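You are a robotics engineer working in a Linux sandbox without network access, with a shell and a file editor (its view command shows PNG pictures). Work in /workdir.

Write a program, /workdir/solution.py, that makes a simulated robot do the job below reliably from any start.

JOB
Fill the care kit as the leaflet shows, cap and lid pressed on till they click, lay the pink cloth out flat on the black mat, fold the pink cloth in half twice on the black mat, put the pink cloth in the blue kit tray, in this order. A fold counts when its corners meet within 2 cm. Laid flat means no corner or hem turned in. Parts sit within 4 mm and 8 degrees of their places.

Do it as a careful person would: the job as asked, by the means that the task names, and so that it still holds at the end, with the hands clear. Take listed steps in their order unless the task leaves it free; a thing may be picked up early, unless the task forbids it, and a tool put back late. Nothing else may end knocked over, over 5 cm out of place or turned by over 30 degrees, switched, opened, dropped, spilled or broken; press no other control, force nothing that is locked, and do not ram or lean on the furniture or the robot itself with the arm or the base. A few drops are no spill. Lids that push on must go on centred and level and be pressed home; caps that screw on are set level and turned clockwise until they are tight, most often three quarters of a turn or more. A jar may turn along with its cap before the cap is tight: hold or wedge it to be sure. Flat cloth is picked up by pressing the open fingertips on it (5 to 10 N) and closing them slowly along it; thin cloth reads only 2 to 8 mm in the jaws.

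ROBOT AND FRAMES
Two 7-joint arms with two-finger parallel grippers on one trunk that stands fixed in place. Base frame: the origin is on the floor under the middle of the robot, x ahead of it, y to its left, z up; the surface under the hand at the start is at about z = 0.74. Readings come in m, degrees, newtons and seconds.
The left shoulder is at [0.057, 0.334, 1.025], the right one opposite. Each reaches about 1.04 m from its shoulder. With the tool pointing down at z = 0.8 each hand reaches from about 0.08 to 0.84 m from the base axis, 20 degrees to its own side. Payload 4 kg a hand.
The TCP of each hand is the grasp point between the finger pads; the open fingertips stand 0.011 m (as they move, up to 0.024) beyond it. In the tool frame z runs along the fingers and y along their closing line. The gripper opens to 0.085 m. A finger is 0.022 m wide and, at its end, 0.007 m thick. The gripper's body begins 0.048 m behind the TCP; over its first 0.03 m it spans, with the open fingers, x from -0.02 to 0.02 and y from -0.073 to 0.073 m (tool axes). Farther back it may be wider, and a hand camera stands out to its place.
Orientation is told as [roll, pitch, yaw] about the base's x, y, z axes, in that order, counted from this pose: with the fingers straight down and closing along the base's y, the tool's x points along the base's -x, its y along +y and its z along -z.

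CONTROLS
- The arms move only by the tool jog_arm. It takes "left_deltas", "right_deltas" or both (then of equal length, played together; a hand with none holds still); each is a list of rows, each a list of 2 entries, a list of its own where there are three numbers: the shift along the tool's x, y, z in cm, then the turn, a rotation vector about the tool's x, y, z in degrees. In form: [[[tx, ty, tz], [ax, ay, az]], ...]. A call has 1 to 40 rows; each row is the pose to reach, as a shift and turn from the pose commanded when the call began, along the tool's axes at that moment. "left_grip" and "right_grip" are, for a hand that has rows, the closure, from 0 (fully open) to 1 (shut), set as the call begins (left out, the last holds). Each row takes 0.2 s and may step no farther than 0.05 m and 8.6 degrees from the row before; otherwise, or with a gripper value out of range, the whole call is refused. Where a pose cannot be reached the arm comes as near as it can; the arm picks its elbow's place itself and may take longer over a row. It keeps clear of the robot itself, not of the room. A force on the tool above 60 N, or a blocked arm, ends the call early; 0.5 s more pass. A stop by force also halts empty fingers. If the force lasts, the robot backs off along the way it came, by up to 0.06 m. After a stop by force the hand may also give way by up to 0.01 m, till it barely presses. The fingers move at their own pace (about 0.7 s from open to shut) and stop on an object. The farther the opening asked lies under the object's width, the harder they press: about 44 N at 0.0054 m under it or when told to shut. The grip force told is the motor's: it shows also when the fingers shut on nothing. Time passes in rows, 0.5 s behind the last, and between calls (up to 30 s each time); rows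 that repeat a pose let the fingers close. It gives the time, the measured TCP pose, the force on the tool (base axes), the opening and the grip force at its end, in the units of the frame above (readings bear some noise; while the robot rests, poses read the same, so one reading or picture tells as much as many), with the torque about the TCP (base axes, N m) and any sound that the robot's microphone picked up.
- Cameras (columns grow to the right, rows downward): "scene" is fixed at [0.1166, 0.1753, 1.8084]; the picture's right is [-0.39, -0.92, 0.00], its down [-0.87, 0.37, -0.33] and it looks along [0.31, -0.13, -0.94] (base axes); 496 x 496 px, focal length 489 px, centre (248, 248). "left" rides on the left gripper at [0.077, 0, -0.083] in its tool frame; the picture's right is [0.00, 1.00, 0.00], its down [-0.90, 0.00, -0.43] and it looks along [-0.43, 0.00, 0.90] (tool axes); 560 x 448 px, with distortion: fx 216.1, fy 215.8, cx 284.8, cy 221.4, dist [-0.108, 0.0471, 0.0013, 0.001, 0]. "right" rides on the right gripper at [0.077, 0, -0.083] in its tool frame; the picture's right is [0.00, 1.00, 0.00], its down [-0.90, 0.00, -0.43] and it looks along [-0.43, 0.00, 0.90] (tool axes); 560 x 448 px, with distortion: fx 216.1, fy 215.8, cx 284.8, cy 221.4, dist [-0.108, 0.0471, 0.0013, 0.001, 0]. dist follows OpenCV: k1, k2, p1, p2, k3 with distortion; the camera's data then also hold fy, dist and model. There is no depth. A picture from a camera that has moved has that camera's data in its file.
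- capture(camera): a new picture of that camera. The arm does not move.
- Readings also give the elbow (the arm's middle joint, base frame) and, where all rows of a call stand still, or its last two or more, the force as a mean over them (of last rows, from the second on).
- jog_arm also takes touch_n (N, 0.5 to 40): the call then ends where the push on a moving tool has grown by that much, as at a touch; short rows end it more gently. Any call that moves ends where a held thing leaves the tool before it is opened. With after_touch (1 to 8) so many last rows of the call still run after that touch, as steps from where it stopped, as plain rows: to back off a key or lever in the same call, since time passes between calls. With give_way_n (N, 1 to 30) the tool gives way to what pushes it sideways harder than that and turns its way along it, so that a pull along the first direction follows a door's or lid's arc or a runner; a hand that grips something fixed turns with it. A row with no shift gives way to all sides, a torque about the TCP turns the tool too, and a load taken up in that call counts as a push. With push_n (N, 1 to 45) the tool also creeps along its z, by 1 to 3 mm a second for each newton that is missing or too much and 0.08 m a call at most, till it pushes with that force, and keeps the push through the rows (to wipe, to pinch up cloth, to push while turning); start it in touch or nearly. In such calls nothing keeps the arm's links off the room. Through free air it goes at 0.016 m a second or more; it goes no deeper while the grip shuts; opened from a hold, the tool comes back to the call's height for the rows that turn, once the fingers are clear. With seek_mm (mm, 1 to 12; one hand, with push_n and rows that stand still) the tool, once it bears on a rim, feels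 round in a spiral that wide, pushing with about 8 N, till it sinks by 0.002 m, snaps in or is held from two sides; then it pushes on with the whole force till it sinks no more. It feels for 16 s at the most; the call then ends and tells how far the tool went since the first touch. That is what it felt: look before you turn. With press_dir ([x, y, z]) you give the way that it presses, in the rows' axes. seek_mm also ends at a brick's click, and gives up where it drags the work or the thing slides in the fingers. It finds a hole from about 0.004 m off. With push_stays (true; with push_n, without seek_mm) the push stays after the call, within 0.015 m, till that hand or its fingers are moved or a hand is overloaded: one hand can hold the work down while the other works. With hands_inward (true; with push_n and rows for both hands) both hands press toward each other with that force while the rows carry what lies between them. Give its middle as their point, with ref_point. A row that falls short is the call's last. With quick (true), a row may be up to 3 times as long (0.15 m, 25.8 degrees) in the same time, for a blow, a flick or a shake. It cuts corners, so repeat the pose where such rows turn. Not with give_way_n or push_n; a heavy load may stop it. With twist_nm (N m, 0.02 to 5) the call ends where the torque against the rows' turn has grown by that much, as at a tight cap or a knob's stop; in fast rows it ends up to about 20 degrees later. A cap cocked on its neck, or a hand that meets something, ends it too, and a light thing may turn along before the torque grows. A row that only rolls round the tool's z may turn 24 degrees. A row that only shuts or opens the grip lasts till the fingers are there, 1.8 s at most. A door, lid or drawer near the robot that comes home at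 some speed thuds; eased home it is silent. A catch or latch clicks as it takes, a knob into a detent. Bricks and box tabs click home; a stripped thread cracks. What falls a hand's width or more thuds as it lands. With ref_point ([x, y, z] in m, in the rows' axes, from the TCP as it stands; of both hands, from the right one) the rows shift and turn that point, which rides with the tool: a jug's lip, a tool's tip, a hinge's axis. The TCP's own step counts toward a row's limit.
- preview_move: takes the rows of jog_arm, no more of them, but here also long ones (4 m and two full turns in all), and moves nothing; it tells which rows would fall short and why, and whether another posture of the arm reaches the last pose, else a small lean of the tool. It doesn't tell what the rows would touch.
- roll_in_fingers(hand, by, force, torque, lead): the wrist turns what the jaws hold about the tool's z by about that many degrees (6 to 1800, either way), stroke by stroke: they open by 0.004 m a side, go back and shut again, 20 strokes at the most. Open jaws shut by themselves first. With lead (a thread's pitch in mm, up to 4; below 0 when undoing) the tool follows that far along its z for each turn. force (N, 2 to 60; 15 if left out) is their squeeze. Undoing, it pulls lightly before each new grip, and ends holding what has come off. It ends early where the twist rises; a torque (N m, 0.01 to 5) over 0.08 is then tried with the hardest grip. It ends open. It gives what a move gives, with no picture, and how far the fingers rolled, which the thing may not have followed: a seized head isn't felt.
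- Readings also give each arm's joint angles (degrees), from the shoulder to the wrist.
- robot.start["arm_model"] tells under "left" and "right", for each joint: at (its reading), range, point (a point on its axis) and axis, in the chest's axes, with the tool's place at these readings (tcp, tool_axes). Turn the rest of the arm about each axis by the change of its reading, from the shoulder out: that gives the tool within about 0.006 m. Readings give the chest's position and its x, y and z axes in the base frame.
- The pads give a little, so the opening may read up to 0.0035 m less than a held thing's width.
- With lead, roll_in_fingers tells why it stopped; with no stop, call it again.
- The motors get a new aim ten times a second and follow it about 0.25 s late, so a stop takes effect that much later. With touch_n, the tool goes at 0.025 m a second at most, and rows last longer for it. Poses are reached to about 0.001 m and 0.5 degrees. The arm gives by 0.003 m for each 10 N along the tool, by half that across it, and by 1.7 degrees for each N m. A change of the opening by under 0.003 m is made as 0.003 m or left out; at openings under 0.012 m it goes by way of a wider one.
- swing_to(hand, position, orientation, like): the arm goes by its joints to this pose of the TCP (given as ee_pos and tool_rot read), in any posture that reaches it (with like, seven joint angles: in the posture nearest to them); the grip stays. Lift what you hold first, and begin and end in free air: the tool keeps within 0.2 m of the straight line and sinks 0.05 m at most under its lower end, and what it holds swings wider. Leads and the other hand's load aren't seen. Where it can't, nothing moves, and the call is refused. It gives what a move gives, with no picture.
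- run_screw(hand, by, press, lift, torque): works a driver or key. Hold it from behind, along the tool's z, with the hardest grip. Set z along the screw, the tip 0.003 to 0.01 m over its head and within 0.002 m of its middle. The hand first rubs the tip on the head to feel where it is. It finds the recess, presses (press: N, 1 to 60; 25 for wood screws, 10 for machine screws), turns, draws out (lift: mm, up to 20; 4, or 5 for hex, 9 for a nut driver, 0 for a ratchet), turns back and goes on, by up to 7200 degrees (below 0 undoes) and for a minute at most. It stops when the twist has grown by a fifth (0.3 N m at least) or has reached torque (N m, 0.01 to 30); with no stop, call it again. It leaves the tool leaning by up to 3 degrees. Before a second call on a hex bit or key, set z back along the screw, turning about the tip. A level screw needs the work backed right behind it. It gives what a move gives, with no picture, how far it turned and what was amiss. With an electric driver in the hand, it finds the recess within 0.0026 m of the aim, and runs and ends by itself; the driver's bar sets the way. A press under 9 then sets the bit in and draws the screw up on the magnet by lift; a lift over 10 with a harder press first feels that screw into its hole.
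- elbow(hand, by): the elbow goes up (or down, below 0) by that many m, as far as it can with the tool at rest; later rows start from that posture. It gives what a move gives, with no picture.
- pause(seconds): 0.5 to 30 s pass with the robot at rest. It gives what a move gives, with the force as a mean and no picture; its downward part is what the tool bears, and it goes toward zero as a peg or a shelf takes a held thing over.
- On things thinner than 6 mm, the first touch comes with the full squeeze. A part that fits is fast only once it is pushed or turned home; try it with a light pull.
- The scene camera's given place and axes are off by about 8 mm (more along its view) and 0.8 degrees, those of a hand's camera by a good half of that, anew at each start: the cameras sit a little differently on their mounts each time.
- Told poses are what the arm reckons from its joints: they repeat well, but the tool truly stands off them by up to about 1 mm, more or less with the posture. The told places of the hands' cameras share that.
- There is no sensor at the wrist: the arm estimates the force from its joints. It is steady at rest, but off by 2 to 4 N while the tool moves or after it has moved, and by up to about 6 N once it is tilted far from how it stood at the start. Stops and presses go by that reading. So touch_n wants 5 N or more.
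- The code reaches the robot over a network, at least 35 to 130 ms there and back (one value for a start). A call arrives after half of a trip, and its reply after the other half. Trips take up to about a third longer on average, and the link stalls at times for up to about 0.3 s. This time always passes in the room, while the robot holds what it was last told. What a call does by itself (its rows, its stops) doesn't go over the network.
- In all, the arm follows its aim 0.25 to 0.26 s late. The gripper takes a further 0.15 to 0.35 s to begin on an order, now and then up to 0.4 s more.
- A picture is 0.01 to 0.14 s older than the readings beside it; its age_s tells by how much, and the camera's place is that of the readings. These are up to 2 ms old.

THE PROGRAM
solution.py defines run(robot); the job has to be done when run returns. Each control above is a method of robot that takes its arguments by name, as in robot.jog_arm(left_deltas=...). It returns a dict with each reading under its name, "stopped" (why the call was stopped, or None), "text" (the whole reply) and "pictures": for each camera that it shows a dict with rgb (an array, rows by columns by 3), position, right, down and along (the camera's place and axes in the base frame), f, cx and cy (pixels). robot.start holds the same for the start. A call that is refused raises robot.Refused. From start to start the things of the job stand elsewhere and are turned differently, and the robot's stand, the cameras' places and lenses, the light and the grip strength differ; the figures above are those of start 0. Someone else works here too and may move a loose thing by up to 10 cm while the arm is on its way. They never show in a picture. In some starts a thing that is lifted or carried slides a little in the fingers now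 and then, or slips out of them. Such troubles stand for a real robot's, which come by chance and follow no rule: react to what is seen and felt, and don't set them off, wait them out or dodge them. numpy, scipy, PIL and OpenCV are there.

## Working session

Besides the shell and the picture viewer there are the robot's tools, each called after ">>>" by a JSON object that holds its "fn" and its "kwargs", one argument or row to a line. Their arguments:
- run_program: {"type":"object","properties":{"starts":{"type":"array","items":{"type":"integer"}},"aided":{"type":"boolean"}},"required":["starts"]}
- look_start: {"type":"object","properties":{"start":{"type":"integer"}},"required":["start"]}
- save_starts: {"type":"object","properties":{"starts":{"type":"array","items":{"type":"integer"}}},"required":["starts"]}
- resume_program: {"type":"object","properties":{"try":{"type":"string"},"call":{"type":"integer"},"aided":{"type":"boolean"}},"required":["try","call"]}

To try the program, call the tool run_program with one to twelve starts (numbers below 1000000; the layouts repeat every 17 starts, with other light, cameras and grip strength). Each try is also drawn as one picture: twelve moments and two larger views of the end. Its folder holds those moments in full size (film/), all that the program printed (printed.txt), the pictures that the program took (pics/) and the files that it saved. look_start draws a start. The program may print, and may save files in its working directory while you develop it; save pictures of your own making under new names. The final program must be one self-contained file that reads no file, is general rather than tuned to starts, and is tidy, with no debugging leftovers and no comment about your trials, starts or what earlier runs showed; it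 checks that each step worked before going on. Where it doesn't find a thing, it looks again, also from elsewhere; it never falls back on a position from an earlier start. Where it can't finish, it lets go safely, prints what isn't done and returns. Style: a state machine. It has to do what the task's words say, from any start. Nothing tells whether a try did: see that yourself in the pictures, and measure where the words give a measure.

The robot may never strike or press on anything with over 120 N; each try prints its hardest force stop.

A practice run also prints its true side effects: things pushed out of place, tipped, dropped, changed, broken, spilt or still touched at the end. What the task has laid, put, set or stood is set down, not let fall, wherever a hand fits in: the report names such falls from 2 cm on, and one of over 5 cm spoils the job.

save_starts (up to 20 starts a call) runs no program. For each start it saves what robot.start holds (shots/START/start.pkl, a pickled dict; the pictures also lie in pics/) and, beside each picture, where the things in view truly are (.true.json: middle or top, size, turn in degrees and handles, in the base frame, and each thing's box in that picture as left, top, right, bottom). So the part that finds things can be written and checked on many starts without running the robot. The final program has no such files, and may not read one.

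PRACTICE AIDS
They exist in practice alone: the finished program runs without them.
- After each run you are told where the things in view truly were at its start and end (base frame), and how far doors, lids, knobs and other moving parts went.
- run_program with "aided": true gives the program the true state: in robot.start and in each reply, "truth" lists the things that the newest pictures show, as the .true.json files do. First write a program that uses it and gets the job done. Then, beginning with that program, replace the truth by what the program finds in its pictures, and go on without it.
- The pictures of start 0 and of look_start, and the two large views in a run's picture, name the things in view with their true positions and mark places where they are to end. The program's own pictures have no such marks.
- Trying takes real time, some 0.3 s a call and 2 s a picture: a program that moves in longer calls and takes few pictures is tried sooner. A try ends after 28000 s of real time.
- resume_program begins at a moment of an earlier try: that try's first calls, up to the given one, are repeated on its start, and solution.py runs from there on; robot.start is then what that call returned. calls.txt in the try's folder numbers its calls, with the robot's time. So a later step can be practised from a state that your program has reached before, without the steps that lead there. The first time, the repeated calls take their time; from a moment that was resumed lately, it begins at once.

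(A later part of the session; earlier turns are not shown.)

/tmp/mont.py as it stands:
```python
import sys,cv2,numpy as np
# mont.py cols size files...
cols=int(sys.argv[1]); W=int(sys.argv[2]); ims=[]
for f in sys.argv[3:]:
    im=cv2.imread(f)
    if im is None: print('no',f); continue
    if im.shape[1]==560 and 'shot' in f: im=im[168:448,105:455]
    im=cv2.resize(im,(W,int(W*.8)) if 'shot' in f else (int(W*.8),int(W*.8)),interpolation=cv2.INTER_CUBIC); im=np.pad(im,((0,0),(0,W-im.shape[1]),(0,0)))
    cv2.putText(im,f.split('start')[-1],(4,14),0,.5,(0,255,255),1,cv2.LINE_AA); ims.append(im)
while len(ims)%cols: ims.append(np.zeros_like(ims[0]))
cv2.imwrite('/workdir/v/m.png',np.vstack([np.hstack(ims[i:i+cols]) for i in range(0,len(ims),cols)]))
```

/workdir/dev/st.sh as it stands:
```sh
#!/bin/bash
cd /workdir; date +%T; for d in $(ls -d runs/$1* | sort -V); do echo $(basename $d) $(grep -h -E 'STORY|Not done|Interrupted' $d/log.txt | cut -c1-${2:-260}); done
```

>>> {"fn": "run_program", "kwargs": {
  "starts": [146,147,149,150,151,152,154,155,156,158,161,162],
  "aided": true
}}

```text
start 146: the program ran to its end; ended at 523 s after 256 calls; force stops 0; side effects: none; picture: runs/095_start146/film.png
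truly, at the start (base frame, m): blue mist bottle middle [0.547, -0.444, 0.784], turned 53.0 degrees; red dust blower middle [0.597, -0.54, 0.784], turned 103.0 degrees; silver polish tin middle [0.37, -0.381, 0.755], turned 77.0 degrees; brown dropper bottle middle [0.44, -0.344, 0.774], turned -90.0 degrees; green swab tube middle [0.519, -0.361, 0.773], turned 179.0 degrees; yellow port brush middle [0.394, -0.519, 0.77], turned -75.0 degrees; orange pump cap middle [0.426, -0.392, 0.754], turned 166.0 degrees; purple tin lid middle [0.459, -0.462, 0.745], turned 105.0 degrees; pink cloth middle [0.722, 0.238, 0.76], its own corners [[0.793, 0.149, 0.759], [0.749, 0.243, 0.742], [0.746, 0.331, 0.741], [0.647, 0.175, 0.741]], 27% lying open; black mat top [0.482, 0.13, 0.74], turned -90.0 degrees; kit case top [0.522, -0.21, 0.744], turned -90.0 degrees; pocketed middle frame middle [0.497, -0.625, 0.756], turned -90.0 degrees; blue kit tray middle [0.475, -0.21, 0.752], turned -90.0 degrees; wide parts rest middle [0.497, -0.675, 0.746], turned -90.0 degrees; care kit leaflet middle [0.782, -0.197, 0.873], turned -85.0 degrees; copper backed screen middle [0.497, -0.725, 0.754], turned -90.0 degrees
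truly, at the end (base frame, m): blue mist bottle middle [0.547, -0.444, 0.784], turned 53.0 degrees; red dust blower middle [0.597, -0.54, 0.784], turned 103.0 degrees; silver polish tin middle [0.37, -0.381, 0.755], turned 77.0 degrees; brown dropper bottle middle [0.44, -0.344, 0.774], turned -90.0 degrees; green swab tube middle [0.519, -0.361, 0.773], turned 179.0 degrees; yellow port brush middle [0.394, -0.519, 0.77], turned -75.0 degrees; orange pump cap middle [0.426, -0.392, 0.754], turned 166.0 degrees; purple tin lid middle [0.459, -0.462, 0.745], turned 105.0 degrees; pink cloth middle [0.458, 0.116, 0.741], its own corners [[0.605, -0.028, 0.746], [0.599, 0.263, 0.755], [0.343, 0.259, 0.741], [0.348, -0.031, 0.741]], 94% lying open; black mat top [0.482, 0.13, 0.74], turned -90.0 degrees; kit case top [0.522, -0.21, 0.744], turned -90.0 degrees; blue kit tray middle [0.475, -0.21, 0.752], turned -90.0 degrees; pocketed middle frame middle [0.497, -0.625, 0.756], turned -90.0 degrees; wide parts rest middle [0.497, -0.675, 0.746], turned -90.0 degrees

start 147: the program ran to its end; ended at 529 s after 261 calls; force stops 0; side effects: none; picture: runs/095_start147/film.png
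truly, at the start (base frame, m): blue mist bottle middle [0.368, -0.262, 0.784], turned -133.0 degrees; red dust blower middle [0.824, -0.315, 0.784], turned 137.0 degrees; silver polish tin middle [0.478, -0.391, 0.755], turned -115.0 degrees; brown dropper bottle middle [0.466, -0.25, 0.774], turned -156.0 degrees; green swab tube middle [0.539, -0.226, 0.773], turned 137.0 degrees; yellow port brush middle [0.374, -0.356, 0.77], turned 154.0 degrees; orange pump cap middle [0.637, -0.395, 0.754], turned 55.0 degrees; purple tin lid middle [0.616, -0.251, 0.745], turned -87.0 degrees; pink cloth middle [0.857, 0.332, 0.757], its own corners [[0.944, 0.227, 0.744], [0.908, 0.349, 0.743], [0.921, 0.439, 0.741], [0.73, 0.319, 0.741]], 37% lying open; black mat top [0.532, 0.28, 0.74], turned -90.0 degrees; kit case top [0.572, -0.06, 0.744], turned -90.0 degrees; blue kit tray middle [0.525, -0.06, 0.752], turned -90.0 degrees; pocketed middle frame middle [0.547, -0.475, 0.756], turned -90.0 degrees; wide parts rest middle [0.547, -0.525, 0.746], turned -90.0 degrees; care kit leaflet middle [0.862, 0.058, 0.873], turned -82.0 degrees; copper backed screen middle [0.547, -0.575, 0.754], turned -90.0 degrees
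truly, at the end (base frame, m): blue mist bottle middle [0.368, -0.262, 0.784], turned -133.0 degrees; red dust blower middle [0.824, -0.315, 0.784], turned 137.0 degrees; silver polish tin middle [0.478, -0.391, 0.755], turned -115.0 degrees; brown dropper bottle middle [0.466, -0.25, 0.774], turned -156.0 degrees; green swab tube middle [0.539, -0.226, 0.773], turned 137.0 degrees; yellow port brush middle [0.374, -0.356, 0.77], turned 154.0 degrees; orange pump cap middle [0.637, -0.395, 0.754], turned 55.0 degrees; purple tin lid middle [0.616, -0.251, 0.745], turned -87.0 degrees; pink cloth middle [0.494, 0.246, 0.742], its own corners [[0.681, 0.178, 0.741], [0.539, 0.422, 0.751], [0.387, 0.356, 0.741], [0.52, 0.101, 0.741]], 72% lying open; black mat top [0.532, 0.28, 0.74], turned -90.0 degrees; kit case top [0.572, -0.06, 0.744], turned -90.0 degrees; blue kit tray middle [0.525, -0.06, 0.752], turned -90.0 degrees; pocketed middle frame middle [0.547, -0.475, 0.756], turned -90.0 degrees; wide parts rest middle [0.547, -0.525, 0.746], turned -90.0 degrees; copper backed screen middle [0.547, -0.575, 0.754], turned -90.0 degrees; black loudspeaker middle [0.505, -0.661, 0.756], turned -90.0 degrees

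start 149: the program ran to its end; ended at 533 s after 265 calls; force stops 1, the hardest at 60 N; side effects: none; picture: runs/095_start149/film.png
truly, at the start (base frame, m): blue mist bottle middle [0.414, -0.303, 0.784], turned -168.0 degrees; red dust blower middle [0.722, -0.327, 0.784], turned 10.0 degrees; silver polish tin middle [0.465, -0.237, 0.755], turned -38.0 degrees; brown dropper bottle middle [0.58, -0.281, 0.774], turned -66.0 degrees; green swab tube middle [0.382, -0.113, 0.773], turned -156.0 degrees; yellow port brush middle [0.647, -0.263, 0.77], turned -47.0 degrees; orange pump cap middle [0.575, -0.377, 0.754], turned -152.0 degrees; purple tin lid middle [0.489, -0.345, 0.745], turned 131.0 degrees; pink cloth middle [0.9, 0.337, 0.762], its own corners [[0.965, 0.258, 0.758], [0.909, 0.336, 0.74], [0.902, 0.441, 0.758], [0.836, 0.232, 0.741]], 30% lying open; black mat top [0.582, 0.28, 0.74], turned -90.0 degrees; kit case top [0.622, -0.06, 0.744], turned -90.0 degrees; blue kit tray middle [0.575, -0.06, 0.752], turned -90.0 degrees; pocketed middle frame middle [0.597, -0.475, 0.756], turned -90.0 degrees; wide parts rest middle [0.597, -0.525, 0.746], turned -90.0 degrees
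truly, at the end (base frame, m): blue mist bottle middle [0.414, -0.303, 0.784], turned -168.0 degrees; red dust blower middle [0.722, -0.327, 0.784], turned 10.0 degrees; silver polish tin middle [0.465, -0.237, 0.755], turned -38.0 degrees; brown dropper bottle middle [0.58, -0.281, 0.774], turned -66.0 degrees; green swab tube middle [0.382, -0.113, 0.773], turned -156.0 degrees; yellow port brush middle [0.647, -0.263, 0.77], turned -47.0 degrees; orange pump cap middle [0.575, -0.377, 0.754], turned -152.0 degrees; purple tin lid middle [0.489, -0.345, 0.745], turned 131.0 degrees; pink cloth middle [0.626, -0.06, 0.747], its own corners [[0.564, 0.016, 0.745], [0.556, 0.022, 0.745], [0.554, -0.001, 0.747], [0.56, 0.002, 0.745]], 29% lying open; black mat top [0.582, 0.28, 0.74], turned -90.0 degrees; kit case top [0.622, -0.06, 0.744], turned -90.0 degrees; pocketed middle frame middle [0.597, -0.475, 0.756], turned -90.0 degrees; wide parts rest middle [0.597, -0.525, 0.746], turned -90.0 degrees; copper backed screen middle [0.597, -0.575, 0.754], turned -90.0 degrees; black loudspeaker middle [0.555, -0.661, 0.756], turned -90.0 degrees

start 150: the program ran to its end; ended at 485 s after 237 calls; force stops 0; side effects: none; picture: runs/095_start150/film.png
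truly, at the start (base frame, m): blue mist bottle middle [0.682, -0.325, 0.784], turned 4.0 degrees; red dust blower middle [0.571, -0.319, 0.784], turned 42.0 degrees; silver polish tin middle [0.614, -0.424, 0.755], turned -5.0 degrees; brown dropper bottle middle [0.572, -0.49, 0.774], turned 89.0 degrees; green swab tube middle [0.541, -0.399, 0.773], turned 40.0 degrees; yellow port brush middle [0.475, -0.515, 0.77], turned 105.0 degrees; orange pump cap middle [0.438, -0.439, 0.754], turned 153.0 degrees; purple tin lid middle [0.426, -0.372, 0.745], turned 134.0 degrees; pink cloth middle [0.916, 0.277, 0.759], its own corners [[0.993, 0.191, 0.764], [0.948, 0.277, 0.741], [0.926, 0.433, 0.762], [0.872, 0.24, 0.741]], 34% lying open; black mat top [0.582, 0.18, 0.74], turned -90.0 degrees; kit case top [0.622, -0.16, 0.744], turned -90.0 degrees; blue kit tray middle [0.575, -0.16, 0.752], turned -90.0 degrees; pocketed middle frame middle [0.597, -0.575, 0.756], turned -90.0 degrees
truly, at the end (base frame, m): blue mist bottle middle [0.682, -0.325, 0.784], turned 4.0 degrees; red dust blower middle [0.571, -0.319, 0.784], turned 42.0 degrees; silver polish tin middle [0.614, -0.424, 0.755], turned -5.0 degrees; brown dropper bottle middle [0.572, -0.49, 0.774], turned 89.0 degrees; green swab tube middle [0.541, -0.399, 0.773], turned 40.0 degrees; yellow port brush middle [0.475, -0.515, 0.77], turned 105.0 degrees; orange pump cap middle [0.438, -0.439, 0.754], turned 153.0 degrees; purple tin lid middle [0.426, -0.372, 0.745], turned 134.0 degrees; pink cloth middle [0.639, -0.182, 0.749], its own corners [[0.585, -0.095, 0.745], [0.597, -0.093, 0.747], [0.586, -0.113, 0.747], [0.58, -0.104, 0.745]], 25% lying open; black mat top [0.582, 0.18, 0.74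], turned -90.0 degrees; kit case top [0.622, -0.16, 0.744], turned -90.0 degrees; pocketed middle frame middle [0.597, -0.575, 0.756], turned -90.0 degrees; blue kit tray middle [0.575, -0.16, 0.752], turned -90.0 degrees

start 151: the program ran to its end; ended at 548 s after 268 calls; force stops 1, the hardest at 60 N; side effects: none; picture: runs/095_start151/film.png
truly, at the start (base frame, m): blue mist bottle middle [0.567, -0.512, 0.784], turned 21.0 degrees; red dust blower middle [0.749, -0.409, 0.784], turned 55.0 degrees; silver polish tin middle [0.517, -0.391, 0.755], turned 47.0 degrees; brown dropper bottle middle [0.45, -0.441, 0.774], turned 30.0 degrees; green swab tube middle [0.416, -0.379, 0.773], turned -53.0 degrees; yellow port brush middle [0.63, -0.512, 0.77], turned -146.0 degrees; orange pump cap middle [0.615, -0.423, 0.754], turned 147.0 degrees; purple tin lid middle [0.449, -0.509, 0.745], turned -88.0 degrees; pink cloth middle [0.945, 0.245, 0.761], its own corners [[0.934, 0.133, 0.747], [0.957, 0.246, 0.74], [0.996, 0.334, 0.749], [0.838, 0.192, 0.741]], 31% lying open; black mat top [0.582, 0.13, 0.74], turned -90.0 degrees; kit case top [0.622, -0.21, 0.744], turned -90.0 degrees; blue kit tray middle [0.575, -0.21, 0.752], turned -90.0 degrees; pocketed middle frame middle [0.597, -0.625, 0.756], turned -90.0 degrees; wide parts rest middle [0.597, -0.675, 0.746], turned -90.0 degrees
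truly, at the end (base frame, m): blue mist bottle middle [0.567, -0.512, 0.784], turned 21.0 degrees; red dust blower middle [0.749, -0.409, 0.784], turned 55.0 degrees; silver polish tin middle [0.517, -0.391, 0.755], turned 47.0 degrees; brown dropper bottle middle [0.45, -0.441, 0.774], turned 30.0 degrees; green swab tube middle [0.416, -0.379, 0.773], turned -53.0 degrees; yellow port brush middle [0.63, -0.512, 0.77], turned -146.0 degrees; orange pump cap middle [0.615, -0.423, 0.754], turned 147.0 degrees; purple tin lid middle [0.449, -0.509, 0.745], turned -88.0 degrees; pink cloth middle [0.559, 0.126, 0.743], its own corners [[0.45, 0.28, 0.741], [0.699, 0.259, 0.759], [0.69, -0.028, 0.743], [0.429, 0.016, 0.762]], 89% lying open; black mat top [0.582, 0.13, 0.74], turned -90.0 degrees; kit case top [0.622, -0.21, 0.744], turned -90.0 degrees; blue kit tray middle [0.575, -0.21, 0.752], turned -90.0 degrees; pocketed middle frame middle [0.597, -0.625, 0.756], turned -90.0 degrees; care kit leaflet middle [0.916, -0.15, 0.873], turned -91.0 degrees

start 152: the program ran to its end; ended at 432 s after 212 calls; force stops 0; side effects: none; picture: runs/095_start152/film.png
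truly, at the start (base frame, m): blue mist bottle middle [0.272, -0.573, 0.784], turned 11.0 degrees; red dust blower middle [0.515, -0.448, 0.784], turned 177.0 degrees; silver polish tin middle [0.275, -0.458, 0.755], turned -63.0 degrees; brown dropper bottle middle [0.399, -0.407, 0.774], turned 155.0 degrees; green swab tube middle [0.582, -0.399, 0.773], turned -68.0 degrees; yellow port brush middle [0.44, -0.506, 0.77], turned -65.0 degrees; orange pump cap middle [0.391, -0.458, 0.754], turned -70.0 degrees; purple tin lid middle [0.362, -0.528, 0.745], turned 7.0 degrees; pink cloth middle [0.716, 0.1, 0.761], its own corners [[0.788, 0.025, 0.748], [0.738, 0.111, 0.743], [0.696, 0.21, 0.741], [0.672, 0.021, 0.742]], 29% lying open; black mat top [0.432, 0.08, 0.74], turned -90.0 degrees; kit case top [0.472, -0.26, 0.744], turned -90.0 degrees; blue kit tray middle [0.425, -0.26, 0.752], turned -90.0 degrees; pocketed middle frame middle [0.447, -0.675, 0.756], turned -90.0 degrees; care kit leaflet middle [0.731, -0.249, 0.873], turned -84.0 degrees; wide parts rest middle [0.447, -0.725, 0.746], turned -90.0 degrees; copper backed screen middle [0.447, -0.775, 0.754], turned -90.0 degrees
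truly, at the end (base frame, m): blue mist bottle middle [0.272, -0.573, 0.784], turned 11.0 degrees; red dust blower middle [0.515, -0.448, 0.784], turned 177.0 degrees; silver polish tin middle [0.275, -0.458, 0.755], turned -63.0 degrees; brown dropper bottle middle [0.399, -0.407, 0.774], turned 155.0 degrees; green swab tube middle [0.582, -0.399, 0.773], turned -68.0 degrees; yellow port brush middle [0.44, -0.506, 0.77], turned -65.0 degrees; orange pump cap middle [0.391, -0.458, 0.754], turned -70.0 degrees; purple tin lid middle [0.362, -0.528, 0.745], turned 7.0 degrees; pink cloth middle [0.301, 0.072, 0.745], its own corners [[0.271, -0.078, 0.741], [0.256, 0.198, 0.742], [0.253, 0.214, 0.741], [0.246, -0.071, 0.741]], 43% lying open; black mat top [0.432, 0.08, 0.74], turned -90.0 degrees; kit case top [0.472, -0.26, 0.744], turned -90.0 degrees; blue kit tray middle [0.425, -0.26, 0.752], turned -90.0 degrees; pocketed middle frame middle [0.447, -0.675, 0.756], turned -90.0 degrees; care kit leaflet middle [0.731, -0.249, 0.873], turned -84.0 degrees; wide parts rest middle [0.447, -0.725, 0.746], turned -90.0 degrees

start 154: the program ran to its end; ended at 531 s after 265 calls; force stops 1, the hardest at 60 N; side effects: none; picture: runs/095_start154/film.png
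truly, at the start (base frame, m): blue mist bottle middle [0.64, -0.586, 0.784], turned -158.0 degrees; red dust blower middle [0.722, -0.47, 0.784], turned 14.0 degrees; silver polish tin middle [0.545, -0.452, 0.755], turned -79.0 degrees; brown dropper bottle middle [0.488, -0.604, 0.774], turned -97.0 degrees; green swab tube middle [0.77, -0.336, 0.773], turned 16.0 degrees; yellow port brush middle [0.413, -0.551, 0.77], turned 40.0 degrees; orange pump cap middle [0.761, -0.394, 0.754], turned -22.0 degrees; purple tin lid middle [0.464, -0.476, 0.745], turned 54.0 degrees; pink cloth middle [0.831, 0.167, 0.76], its own corners [[0.852, 0.05, 0.764], [0.859, 0.173, 0.743], [0.851, 0.292, 0.741], [0.747, 0.095, 0.741]], 32% lying open; black mat top [0.582, 0.08, 0.74], turned -90.0 degrees; kit case top [0.622, -0.26, 0.744], turned -90.0 degrees; blue kit tray middle [0.575, -0.26, 0.752], turned -90.0 degrees
truly, at the end (base frame, m): blue mist bottle middle [0.64, -0.586, 0.784], turned -158.0 degrees; red dust blower middle [0.722, -0.47, 0.784], turned 14.0 degrees; silver polish tin middle [0.545, -0.452, 0.755], turned -79.0 degrees; brown dropper bottle middle [0.488, -0.604, 0.774], turned -97.0 degrees; green swab tube middle [0.77, -0.336, 0.773], turned 16.0 degrees; yellow port brush middle [0.413, -0.551, 0.77], turned 40.0 degrees; orange pump cap middle [0.761, -0.394, 0.754], turned -22.0 degrees; purple tin lid middle [0.464, -0.476, 0.745], turned 54.0 degrees; pink cloth middle [0.612, -0.271, 0.749], its own corners [[0.528, -0.217, 0.746], [0.54, -0.211, 0.749], [0.538, -0.232, 0.75], [0.528, -0.21, 0.746]], 26% lying open; black mat top [0.582, 0.08, 0.74], turned -90.0 degrees; kit case top [0.622, -0.26, 0.744], turned -90.0 degrees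; blue kit tray middle [0.575, -0.26, 0.752], turned -90.0 degrees

start 155: the program ran to its end; ended at 456 s after 215 calls; force stops 1, the hardest at 60 N; side effects: none; picture: runs/095_start155/film.png
truly, at the start (base frame, m): blue mist bottle middle [0.28, -0.267, 0.784], turned -163.0 degrees; red dust blower middle [0.71, -0.289, 0.784], turned 144.0 degrees; silver polish tin middle [0.548, -0.338, 0.755], turned -1.0 degrees; brown dropper bottle middle [0.396, -0.37, 0.774], turned 179.0 degrees; green swab tube middle [0.798, -0.334, 0.773], turned 42.0 degrees; yellow port brush middle [0.572, -0.26, 0.77], turned -81.0 degrees; orange pump cap middle [0.325, -0.25, 0.754], turned 180.0 degrees; purple tin lid middle [0.44, -0.256, 0.745], turned -171.0 degrees; pink cloth middle [0.828, 0.313, 0.758], its own corners [[0.852, 0.198, 0.759], [0.85, 0.307, 0.741], [0.872, 0.452, 0.741], [0.739, 0.273, 0.741]], 33% lying open; black mat top [0.482, 0.23, 0.74], turned -90.0 degrees; kit case top [0.522, -0.11, 0.744], turned -90.0 degrees; blue kit tray middle [0.475, -0.11, 0.752], turned -90.0 degrees; care kit leaflet middle [0.796, -0.019, 0.873], turned -93.0 degrees; pocketed middle frame middle [0.497, -0.525, 0.756], turned -90.0 degrees; wide parts rest middle [0.497, -0.575, 0.746], turned -90.0 degrees
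truly, at the end (base frame, m): blue mist bottle middle [0.28, -0.267, 0.784], turned -163.0 degrees; red dust blower middle [0.71, -0.289, 0.784], turned 144.0 degrees; silver polish tin middle [0.548, -0.338, 0.755], turned -1.0 degrees; brown dropper bottle middle [0.396, -0.37, 0.774], turned 179.0 degrees; green swab tube middle [0.798, -0.334, 0.773], turned 42.0 degrees; yellow port brush middle [0.572, -0.26, 0.77], turned -81.0 degrees; orange pump cap middle [0.325, -0.25, 0.754], turned 180.0 degrees; purple tin lid middle [0.44, -0.256, 0.745], turned -171.0 degrees; pink cloth middle [0.522, -0.11, 0.748], its own corners [[0.451, -0.045, 0.745], [0.488, -0.035, 0.747], [0.448, -0.046, 0.746], [0.449, -0.048, 0.745]], 26% lying open; black mat top [0.482, 0.23, 0.74], turned -90.0 degrees; kit case top [0.522, -0.11, 0.744], turned -90.0 degrees; pocketed middle frame middle [0.497, -0.525, 0.756], turned -90.0 degrees; wide parts rest middle [0.497, -0.575, 0.746], turned -90.0 degrees; copper backed screen middle [0.497, -0.625, 0.754], turned -90.0 degrees; blue kit tray middle [0.475, -0.11, 0.752], turned -90.0 degrees; black loudspeaker middle [0.455, -0.711, 0.756], turned -90.0 degrees

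start 156: the program ran to its end; ended at 637 s after 304 calls; force stops 0; side effects: none; picture: runs/095_start156/film.png
truly, at the start (base frame, m): blue mist bottle middle [0.835, -0.209, 0.784], turned 68.0 degrees; red dust blower middle [0.511, -0.242, 0.784], turned 96.0 degrees; silver polish tin middle [0.466, -0.376, 0.755], turned 104.0 degrees; brown dropper bottle middle [0.673, -0.3, 0.774], turned -28.0 degrees; green swab tube middle [0.73, -0.399, 0.773], turned 77.0 degrees; yellow port brush middle [0.748, -0.28, 0.77], turned -160.0 degrees; orange pump cap middle [0.724, -0.223, 0.754], turned -98.0 degrees; purple tin lid middle [0.425, -0.245, 0.745], turned 171.0 degrees; pink cloth middle [0.874, 0.356, 0.759], its own corners [[0.921, 0.249, 0.772], [0.9, 0.357, 0.741], [0.894, 0.495, 0.741], [0.794, 0.322, 0.741]], 32% lying open; black mat top [0.582, 0.28, 0.74], turned -90.0 degrees; kit case top [0.622, -0.06, 0.744], turned -90.0 degrees; blue kit tray middle [0.575, -0.06, 0.752], turned -90.0 degrees; pocketed middle frame middle [0.597, -0.475, 0.756], turned -90.0 degrees; wide parts rest middle [0.597, -0.525, 0.746], turned -90.0 degrees
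truly, at the end (base frame, m): blue mist bottle middle [0.835, -0.209, 0.784], turned 68.0 degrees; red dust blower middle [0.511, -0.242, 0.784], turned 96.0 degrees; silver polish tin middle [0.466, -0.376, 0.755], turned 104.0 degrees; brown dropper bottle middle [0.673, -0.3, 0.774], turned -28.0 degrees; green swab tube middle [0.73, -0.399, 0.773], turned 77.0 degrees; yellow port brush middle [0.748, -0.28, 0.77], turned -160.0 degrees; orange pump cap middle [0.724, -0.223, 0.754], turned -98.0 degrees; purple tin lid middle [0.425, -0.245, 0.745], turned 171.0 degrees; pink cloth middle [0.573, 0.208, 0.745], its own corners [[0.508, 0.284, 0.741], [0.507, 0.285, 0.742], [0.507, 0.278, 0.743], [0.52, 0.28, 0.74]], 27% lying open; black mat top [0.582, 0.28, 0.74], turned -90.0 degrees; kit case top [0.622, -0.06, 0.744], turned -90.0 degrees; blue kit tray middle [0.575, -0.06, 0.752], turned -90.0 degrees; care kit leaflet middle [0.931, 0.066, 0.873], turned -87.0 degrees; pocketed middle frame middle [0.597, -0.475, 0.756], turned -90.0 degrees; wide parts rest middle [0.597, -0.525, 0.746], turned -90.0 degrees; copper backed screen middle [0.597, -0.575, 0.754], turned -90.0 degrees

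start 158: the program ran to its end; ended at 478 s after 244 calls; force stops 0; side effects: none; picture: runs/095_start158/film.png
truly, at the start (base frame, m): blue mist bottle middle [0.727, -0.454, 0.784], turned -19.0 degrees; red dust blower middle [0.468, -0.354, 0.784], turned -44.0 degrees; silver polish tin middle [0.542, -0.328, 0.755], turned -11.0 degrees; brown dropper bottle middle [0.399, -0.375, 0.774], turned -124.0 degrees; green swab tube middle [0.391, -0.247, 0.773], turned 63.0 degrees; yellow port brush middle [0.618, -0.354, 0.77], turned 141.0 degrees; orange pump cap middle [0.694, -0.357, 0.754], turned 152.0 degrees; purple tin lid middle [0.505, -0.423, 0.745], turned -92.0 degrees; pink cloth middle [0.906, 0.298, 0.762], its own corners [[0.977, 0.191, 0.763], [0.917, 0.277, 0.741], [0.922, 0.397, 0.746], [0.844, 0.214, 0.741]], 29% lying open; black mat top [0.582, 0.18, 0.74], turned -90.0 degrees; kit case top [0.622, -0.16, 0.744], turned -90.0 degrees; blue kit tray middle [0.575, -0.16, 0.752], turned -90.0 degrees; care kit leaflet middle [0.902, -0.095, 0.873], turned -93.0 degrees
truly, at the end (base frame, m): blue mist bottle middle [0.727, -0.454, 0.784], turned -19.0 degrees; red dust blower middle [0.468, -0.354, 0.784], turned -44.0 degrees; silver polish tin middle [0.542, -0.328, 0.755], turned -11.0 degrees; brown dropper bottle middle [0.399, -0.375, 0.774], turned -124.0 degrees; green swab tube middle [0.391, -0.247, 0.773], turned 63.0 degrees; yellow port brush middle [0.618, -0.354, 0.77], turned 141.0 degrees; orange pump cap middle [0.694, -0.357, 0.754], turned 152.0 degrees; purple tin lid middle [0.505, -0.423, 0.745], turned -92.0 degrees; pink cloth middle [0.466, 0.168, 0.744], its own corners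 [[0.403, 0.031, 0.741], [0.438, 0.306, 0.741], [0.394, 0.304, 0.741], [0.405, 0.035, 0.743]], 46% lying open; black mat top [0.582, 0.18, 0.74], turned -90.0 degrees; kit case top [0.622, -0.16, 0.744], turned -90.0 degrees; pocketed middle frame middle [0.597, -0.575, 0.756], turned -90.0 degrees; blue kit tray middle [0.575, -0.16, 0.752], turned -90.0 degrees; wide parts rest middle [0.597, -0.625, 0.746], turned -90.0 degrees; copper backed screen middle [0.597, -0.675, 0.754], turned -90.0 degrees

start 161: the program ran to its end; ended at 563 s after 281 calls; force stops 0; side effects: none; picture: runs/095_start161/film.png
truly, at the start (base frame, m): blue mist bottle middle [0.402, -0.414, 0.784], turned -170.0 degrees; red dust blower middle [0.828, -0.475, 0.784], turned -179.0 degrees; silver polish tin middle [0.51, -0.429, 0.755], turned 70.0 degrees; brown dropper bottle middle [0.594, -0.489, 0.774], turned 94.0 degrees; green swab tube middle [0.481, -0.512, 0.773], turned 101.0 degrees; yellow port brush middle [0.425, -0.539, 0.77], turned 131.0 degrees; orange pump cap middle [0.721, -0.572, 0.754], turned -76.0 degrees; purple tin lid middle [0.676, -0.473, 0.745], turned -156.0 degrees; pink cloth middle [0.903, 0.204, 0.759], its own corners [[0.99, 0.128, 0.76], [0.929, 0.21, 0.743], [0.917, 0.307, 0.762], [0.836, 0.125, 0.741]], 28% lying open; black mat top [0.582, 0.08, 0.74], turned -90.0 degrees; kit case top [0.622, -0.26, 0.744], turned -90.0 degrees; pocketed middle frame middle [0.597, -0.675, 0.756], turned -90.0 degrees; wide parts rest middle [0.597, -0.725, 0.746], turned -90.0 degrees; copper backed screen middle [0.597, -0.775, 0.754], turned -90.0 degrees; blue kit tray middle [0.575, -0.26, 0.752], turned -90.0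 degrees; black loudspeaker middle [0.555, -0.861, 0.756], turned -90.0 degrees
truly, at the end (base frame, m): blue mist bottle middle [0.402, -0.414, 0.784], turned -170.0 degrees; red dust blower middle [0.828, -0.475, 0.784], turned -179.0 degrees; silver polish tin middle [0.51, -0.429, 0.755], turned 70.0 degrees; brown dropper bottle middle [0.594, -0.489, 0.774], turned 94.0 degrees; green swab tube middle [0.481, -0.512, 0.773], turned 101.0 degrees; yellow port brush middle [0.425, -0.539, 0.77], turned 131.0 degrees; orange pump cap middle [0.721, -0.572, 0.754], turned -76.0 degrees; purple tin lid middle [0.676, -0.473, 0.745], turned -156.0 degrees; pink cloth middle [0.619, -0.272, 0.749], its own corners [[0.55, -0.198, 0.747], [0.558, -0.195, 0.747], [0.547, -0.219, 0.747], [0.548, -0.205, 0.745]], 25% lying open; black mat top [0.582, 0.08, 0.74], turned -90.0 degrees; kit case top [0.622, -0.26, 0.744], turned -90.0 degrees; blue kit tray middle [0.575, -0.26, 0.752], turned -90.0 degrees

start 162: the program ran to its end; ended at 530 s after 256 calls; force stops 0; side effects: none; picture: runs/095_start162/film.png
truly, at the start (base frame, m): blue mist bottle middle [0.585, -0.327, 0.784], turned 130.0 degrees; red dust blower middle [0.419, -0.335, 0.784], turned -43.0 degrees; silver polish tin middle [0.44, -0.427, 0.755], turned 16.0 degrees; brown dropper bottle middle [0.717, -0.26, 0.774], turned 108.0 degrees; green swab tube middle [0.771, -0.406, 0.773], turned -159.0 degrees; yellow port brush middle [0.55, -0.416, 0.77], turned 82.0 degrees; orange pump cap middle [0.81, -0.336, 0.754], turned 162.0 degrees; purple tin lid middle [0.52, -0.267, 0.745], turned -160.0 degrees; pink cloth middle [0.948, 0.307, 0.758],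 its own corners [[0.966, 0.176, 0.742], [0.976, 0.306, 0.741], [0.993, 0.433, 0.741], [0.859, 0.274, 0.741]], 34% lying open; black mat top [0.582, 0.23, 0.74], turned -90.0 degrees; kit case top [0.622, -0.11, 0.744], turned -90.0 degrees; blue kit tray middle [0.575, -0.11, 0.752], turned -90.0 degrees; pocketed middle frame middle [0.597, -0.525, 0.756], turned -90.0 degrees; wide parts rest middle [0.597, -0.575, 0.746], turned -90.0 degrees; copper backed screen middle [0.597, -0.625, 0.754], turned -90.0 degrees
truly, at the end (base frame, m): blue mist bottle middle [0.585, -0.327, 0.784], turned 130.0 degrees; red dust blower middle [0.419, -0.335, 0.784], turned -43.0 degrees; silver polish tin middle [0.44, -0.427, 0.755], turned 16.0 degrees; brown dropper bottle middle [0.717, -0.26, 0.774], turned 108.0 degrees; green swab tube middle [0.771, -0.406, 0.773], turned -159.0 degrees; yellow port brush middle [0.55, -0.416, 0.77], turned 82.0 degrees; orange pump cap middle [0.81, -0.336, 0.754], turned 162.0 degrees; purple tin lid middle [0.52, -0.267, 0.745], turned -160.0 degrees; pink cloth middle [0.565, 0.182, 0.743], its own corners [[0.712, 0.038, 0.741], [0.661, 0.259, 0.746], [0.429, 0.341, 0.741], [0.419, 0.06, 0.753]], 89% lying open; black mat top [0.582, 0.23, 0.74], turned -90.0 degrees; kit case top [0.622, -0.11, 0.744], turned -90.0 degrees; care kit leaflet middle [0.874, -0.051, 0.873], turned -93.0 degrees; blue kit tray middle [0.575, -0.11, 0.752], turned -90.0 degrees; pocketed middle frame middle [0.597, -0.525, 0.756], turned -90.0 degrees; wide parts rest middle [0.597, -0.575, 0.746], turned -90.0 degrees; copper backed screen middle [0.597, -0.625, 0.754], turned -90.0 degrees
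```

```bash
cd /workdir; dev/st.sh 095 900
```

```text
14:42:54
095_start146 Not done: CAP STORY 25 D 80 S 96 S 96 S 97 Q 98 P2.0/2.0 J2.0/2.0 50 T-B[-2,0][-1,-5] h0 h-0 P6.9/3.2 R2.4 J37.7/38.4 43 T-B[1,2][0,-2] P2.4/2.4 J2.4/2.4 UNF 85 T-B[-268,10][-225,23] S 92 S 88 S 92 C 88 S 92 C 86 P2.0/3.6 J2.0/3.6 FLIP 73 S 73 S 73 S 73 S 72 C 74 P2.4/2.0 J2.4/2.0 FLIP
095_start147 Not done: CAP STORY 29 D 76 S 93 S 94 S 97 Q 98 P1.9/2.5 J1.9/2.8 49 T-B[-2,0][11,-3] h-0 h-1 P5.3/3.1 R2.8 J37.5/38.4 44 T-B[-1,8][7,-6] P2.5/1.9 J2.5/2.5 UNF 86 T-B[-226,1][-225,-2] S 84 S 81 S 86 S 84 C 86 P13.6/1.9 J12.7/2.5 FLIP 84 S 84 S 79 S 77 S 75 C 80 P1.9/2.5 J1.9/2.5 FLIP 86 S 80 S 82 I
095_start149 STORY 30 D 75 S S 95 S 94 S 95 I 98 C 98 P2.4/2.4 J2.4/2.4 50 T-B[-3,-1][-1,-7] h-2 h-5 h-3 h-0 P2.0/3.2 R4.4 J38.4/38.4 45 T-B[1,7][3,-14] P2.4/2.0 J2.4/2.0 UNF S 100 C 100 P2.0/2.0 J2.0/2.0 50 T-B[3,-2][-1,-4] h-1 h-4 h-0 P5.2/3.6 R2.4 J1.6/2.4 25 all21 [-11,9][-4,-11][-8,2] F1.6 J1.6 27 all23 [-8,6][-4,-14][-10,-17]
095_start150 Not done: the tray is nowhere to be seen STORY 34 D 71 S 97 S 98 P2.0/2.0 J2.0/2.0 49 T-B[-3,-6][13,-7] h1 h-0 P2.0/3.1 R4.3 J37.4/37.8 43 T-B[3,6][15,-13] P2.0/2.0 J2.0/2.0 UNF 88 T-B[-265,2][-269,11] S 97 S 98 C 99 P2.0/2.0 J2.0/2.0 49 T-B[2,-3][1,1] h0 h-2 h-0 P2.3/3.5 R4.3 wipe J2.0/4.7 25 all17 [10,0][-4,-9][7,-4] P10.1 F10.1 J3.1 24 all23 [12,2][-5,-9][1,-18]
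095_start151 Interrupted: the cloth slipped Not done: CAP STORY 32 D 77 S 82 S 98 C 96 Q 99 P2.5/2.5 J2.5/2.5 50 T-B[-1,2][-1,-2] h-2 h-0 P5.6/2.8 R3.1 J38.4/37.5 44 T-B[3,12][2,-7] P2.5/2.0 21 T-B[144,-2][-83,-52] D 28 D 27 D 31 D 54 D 52 D 53 D 53 P2.5/2.5 J2.5/2.5 FLIP 71 S 74 S 85 S 86 S 86 C 81 S 81 C 86 P2.0/2.0 J2.0/2.0 FLIP
095_start152 STORY 28 D 52 D 70 S 81 S 97 S 96 S 95 I 96 Q 99 P2.0/2.0 J2.0/2.0 50 T-B[1,5][-1,6] h-1 h-6 h0 P2.0/2.3 R4.3 J37.4/37.4 44 T-B[4,7][1,6] hem P7.0/3.9 J2.7/3.9 UNF 43 T-B[3,16][-31,4] hem P3.1/2.7 J3.1/2.7 UNF 41 T-B[-3,16][-25,7] REJECTED
095_start154 STORY 29 D 76 S 89 S 87 S 92 S 95 S 97 Q 98 P2.6/1.9 J2.6/1.9 50 T-B[-2,-2][1,-3] h-1 h1 P1.9/2.6 R1.6 J37.8/38.1 45 T-B[2,5][4,-7] P2.6/1.9 J2.6/1.9 UNF 84 T-B[-250,-37][-218,-17] S 92 S 94 S 98 S 99 P1.9/2.6 J1.9/2.6 50 T-B[0,-9][-2,-5] h-1 h-3 h-0 P6.1/3.2 R2.9 wipe J1.9/3.2 26 all18 [8,0][-5,-13][10,-7] P2.9 F2.9 J2.9 25 all24 [12,6][0,7][10,-15]
095_start155 Interrupted: the hand fell short STORY 32 D 74 S 89 S 92 S 95 S 96 S 97 Q 98 P2.1/2.4 J2.1/2.4 49 T-B[-1,-4][-1,-3] h-1 h-2 h-0 P7.2/3.9 R3.3 J38.1/37.5 42 T-B[3,5][2,-3] hem P3.9/3.6 J3.9/3.6 UNF 45 T-B[-26,2][-18,6] h-5 h3 P6.9/3.3 R2.7 J2.1/2.7 24 all41 [35,16][-2,-2][-3,5] F1.5 J1.5 24 all41 [37,10][-2,-3][-3,-1]
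095_start156 Not done: CAP STORY 31 D 41 D 71 S 97 S 98 P2.3/2.3 J2.3/2.3 50 T-B[-2,-6][8,2] P2.3/2.3 J3.1/2.3 UNF 87 T-B[-232,-4][-245,21] S 88 S 86 I 85 S 87 C 86 P9.6/3.9 J9.1/4.7 FLIP 80 S 79 S 80 S 79 S 80 C 79 P2.3/2.1 J2.3/2.1 FLIP 97 S 99 S 98 I 100 P2.3/2.1 J2.3/2.1 51 T-B[0,-2][6,13] h-1 h-7 h-3 h-0 P9.1/3.9 R5.2 wipe J2.9/5.7
095_start158 STORY 29 D 74 S 85 S 84 S 86 S 93 S C 95 S Q P2.0/2.0 J2.0/2.0 49 T-B[-3,-1][1,-2] h-1 h-2 h0 P2.0/3.2 R3.2 J37.6/38.0 44 T-B[3,7][2,-5] hem P4.0/4.0 J4.0/4.0 UNF 45 T-B[-34,1][-10,-3] h-4 h2 P2.0/2.0 R2.4 DROPPED J38.4/38.4 43 T-B[-44,-2][2,4] REJECTED
095_start161 STORY 26 D 61 S 89 S 88 S C 96 Q 99 P2.0/2.4 J2.0/2.4 50 T-B[-3,0][1,2] h0 h-3 h-1 P2.0/4.1 R2.8 J37.7/37.7 43 T-B[4,6][5,-2] P2.0/2.0 J2.0/2.0 UNF 91 T-B[-282,-21][-294,11] S 98 S 99 S 96 Q 99 S 99 C 97 Q 99 P2.4/2.4 J2.4/2.4 50 T-B[1,-1][-1,1] h-0 h-3 h-0 P2.0/2.8 R4.1 wipe J2.0/4.3 25 all10 [-4,2][-2,-8][-6,-6] P2.4 F2.4 J2.4 24 all26 [8,3][-2,-7][-3,-21]
095_start162 Not done: CAP STORY 33 D 62 S 55 D 66 S 78 S 91 S 92 S C 96 S 98 Q 98 P2.0/2.0 J2.0/2.0 49 T-B[-18,6][1,4] h-2 h-1 h-0 P2.0/3.7 R2.7 J38.4/37.7 43 T-B[2,8][3,3] hem P11.2/4.1 J11.2/4.1 UNF 53 T-B[-160,150][-24,19] D 49 D 54 D 49 D 54 D 54 D 81 S S 79 S 79 S 80 C
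```

```bash
cd /workdir; cat /tmp/m3.py; ls runs/095_start146/dbg* | tr '\n' ' '; python3 /tmp/mont.py 6 300 $(ls runs/095_start146/dbg*.png | sed -n '7,18p') $(ls runs/095_start147/dbg*.png | sed -n '7,18p')
```

```text
import sys,glob,re,cv2,numpy as np
no=sys.argv[1]; L=[]
for s in sys.argv[2].split(','):
    fs=sorted(glob.glob(f'/workdir/runs/{no}_start{s}/dbg_*.png'),key=lambda f:int(re.findall(r'\d+',f)[-1]))
    row=[cv2.resize(cv2.imread(f),(300,300),interpolation=cv2.INTER_AREA) for f in fs][:int(sys.argv[3]) if len(sys.argv)>3 else 12]
    while len(row)%6: row.append(np.zeros((300,300,3),np.uint8))
    cv2.putText(row[0],'s'+s,(4,14),0,.5,(0,255,255),1,cv2.LINE_AA)
    L+= [np.hstack(row[i:i+6]) for i in range(0,len(row),6)]
cv2.imwrite('/workdir/v/m.png',np.vstack(L))
runs/095_start146/dbg_032.png runs/095_start146/dbg_039.png runs/095_start146/dbg_047.png runs/095_start146/dbg_053.png runs/095_start146/dbg_059.png runs/095_start146/dbg_065.png runs/095_start146/dbg_087.png runs/095_start146/dbg_120.png runs/095_start146/dbg_142.png runs/095_start146/dbg_150.png runs/095_start146/dbg_156.png runs/095_start146/dbg_164.png runs/095_start146/dbg_170.png runs/095_start146/dbg_178.png runs/095_start146/dbg_184.png runs/095_start146/dbg_206.png runs/095_start146/dbg_212.png runs/095_start146/dbg_218.png runs/095_start146/dbg_224.png runs/095_start146/dbg_230.png runs/095_start146/dbg_236.png 
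```

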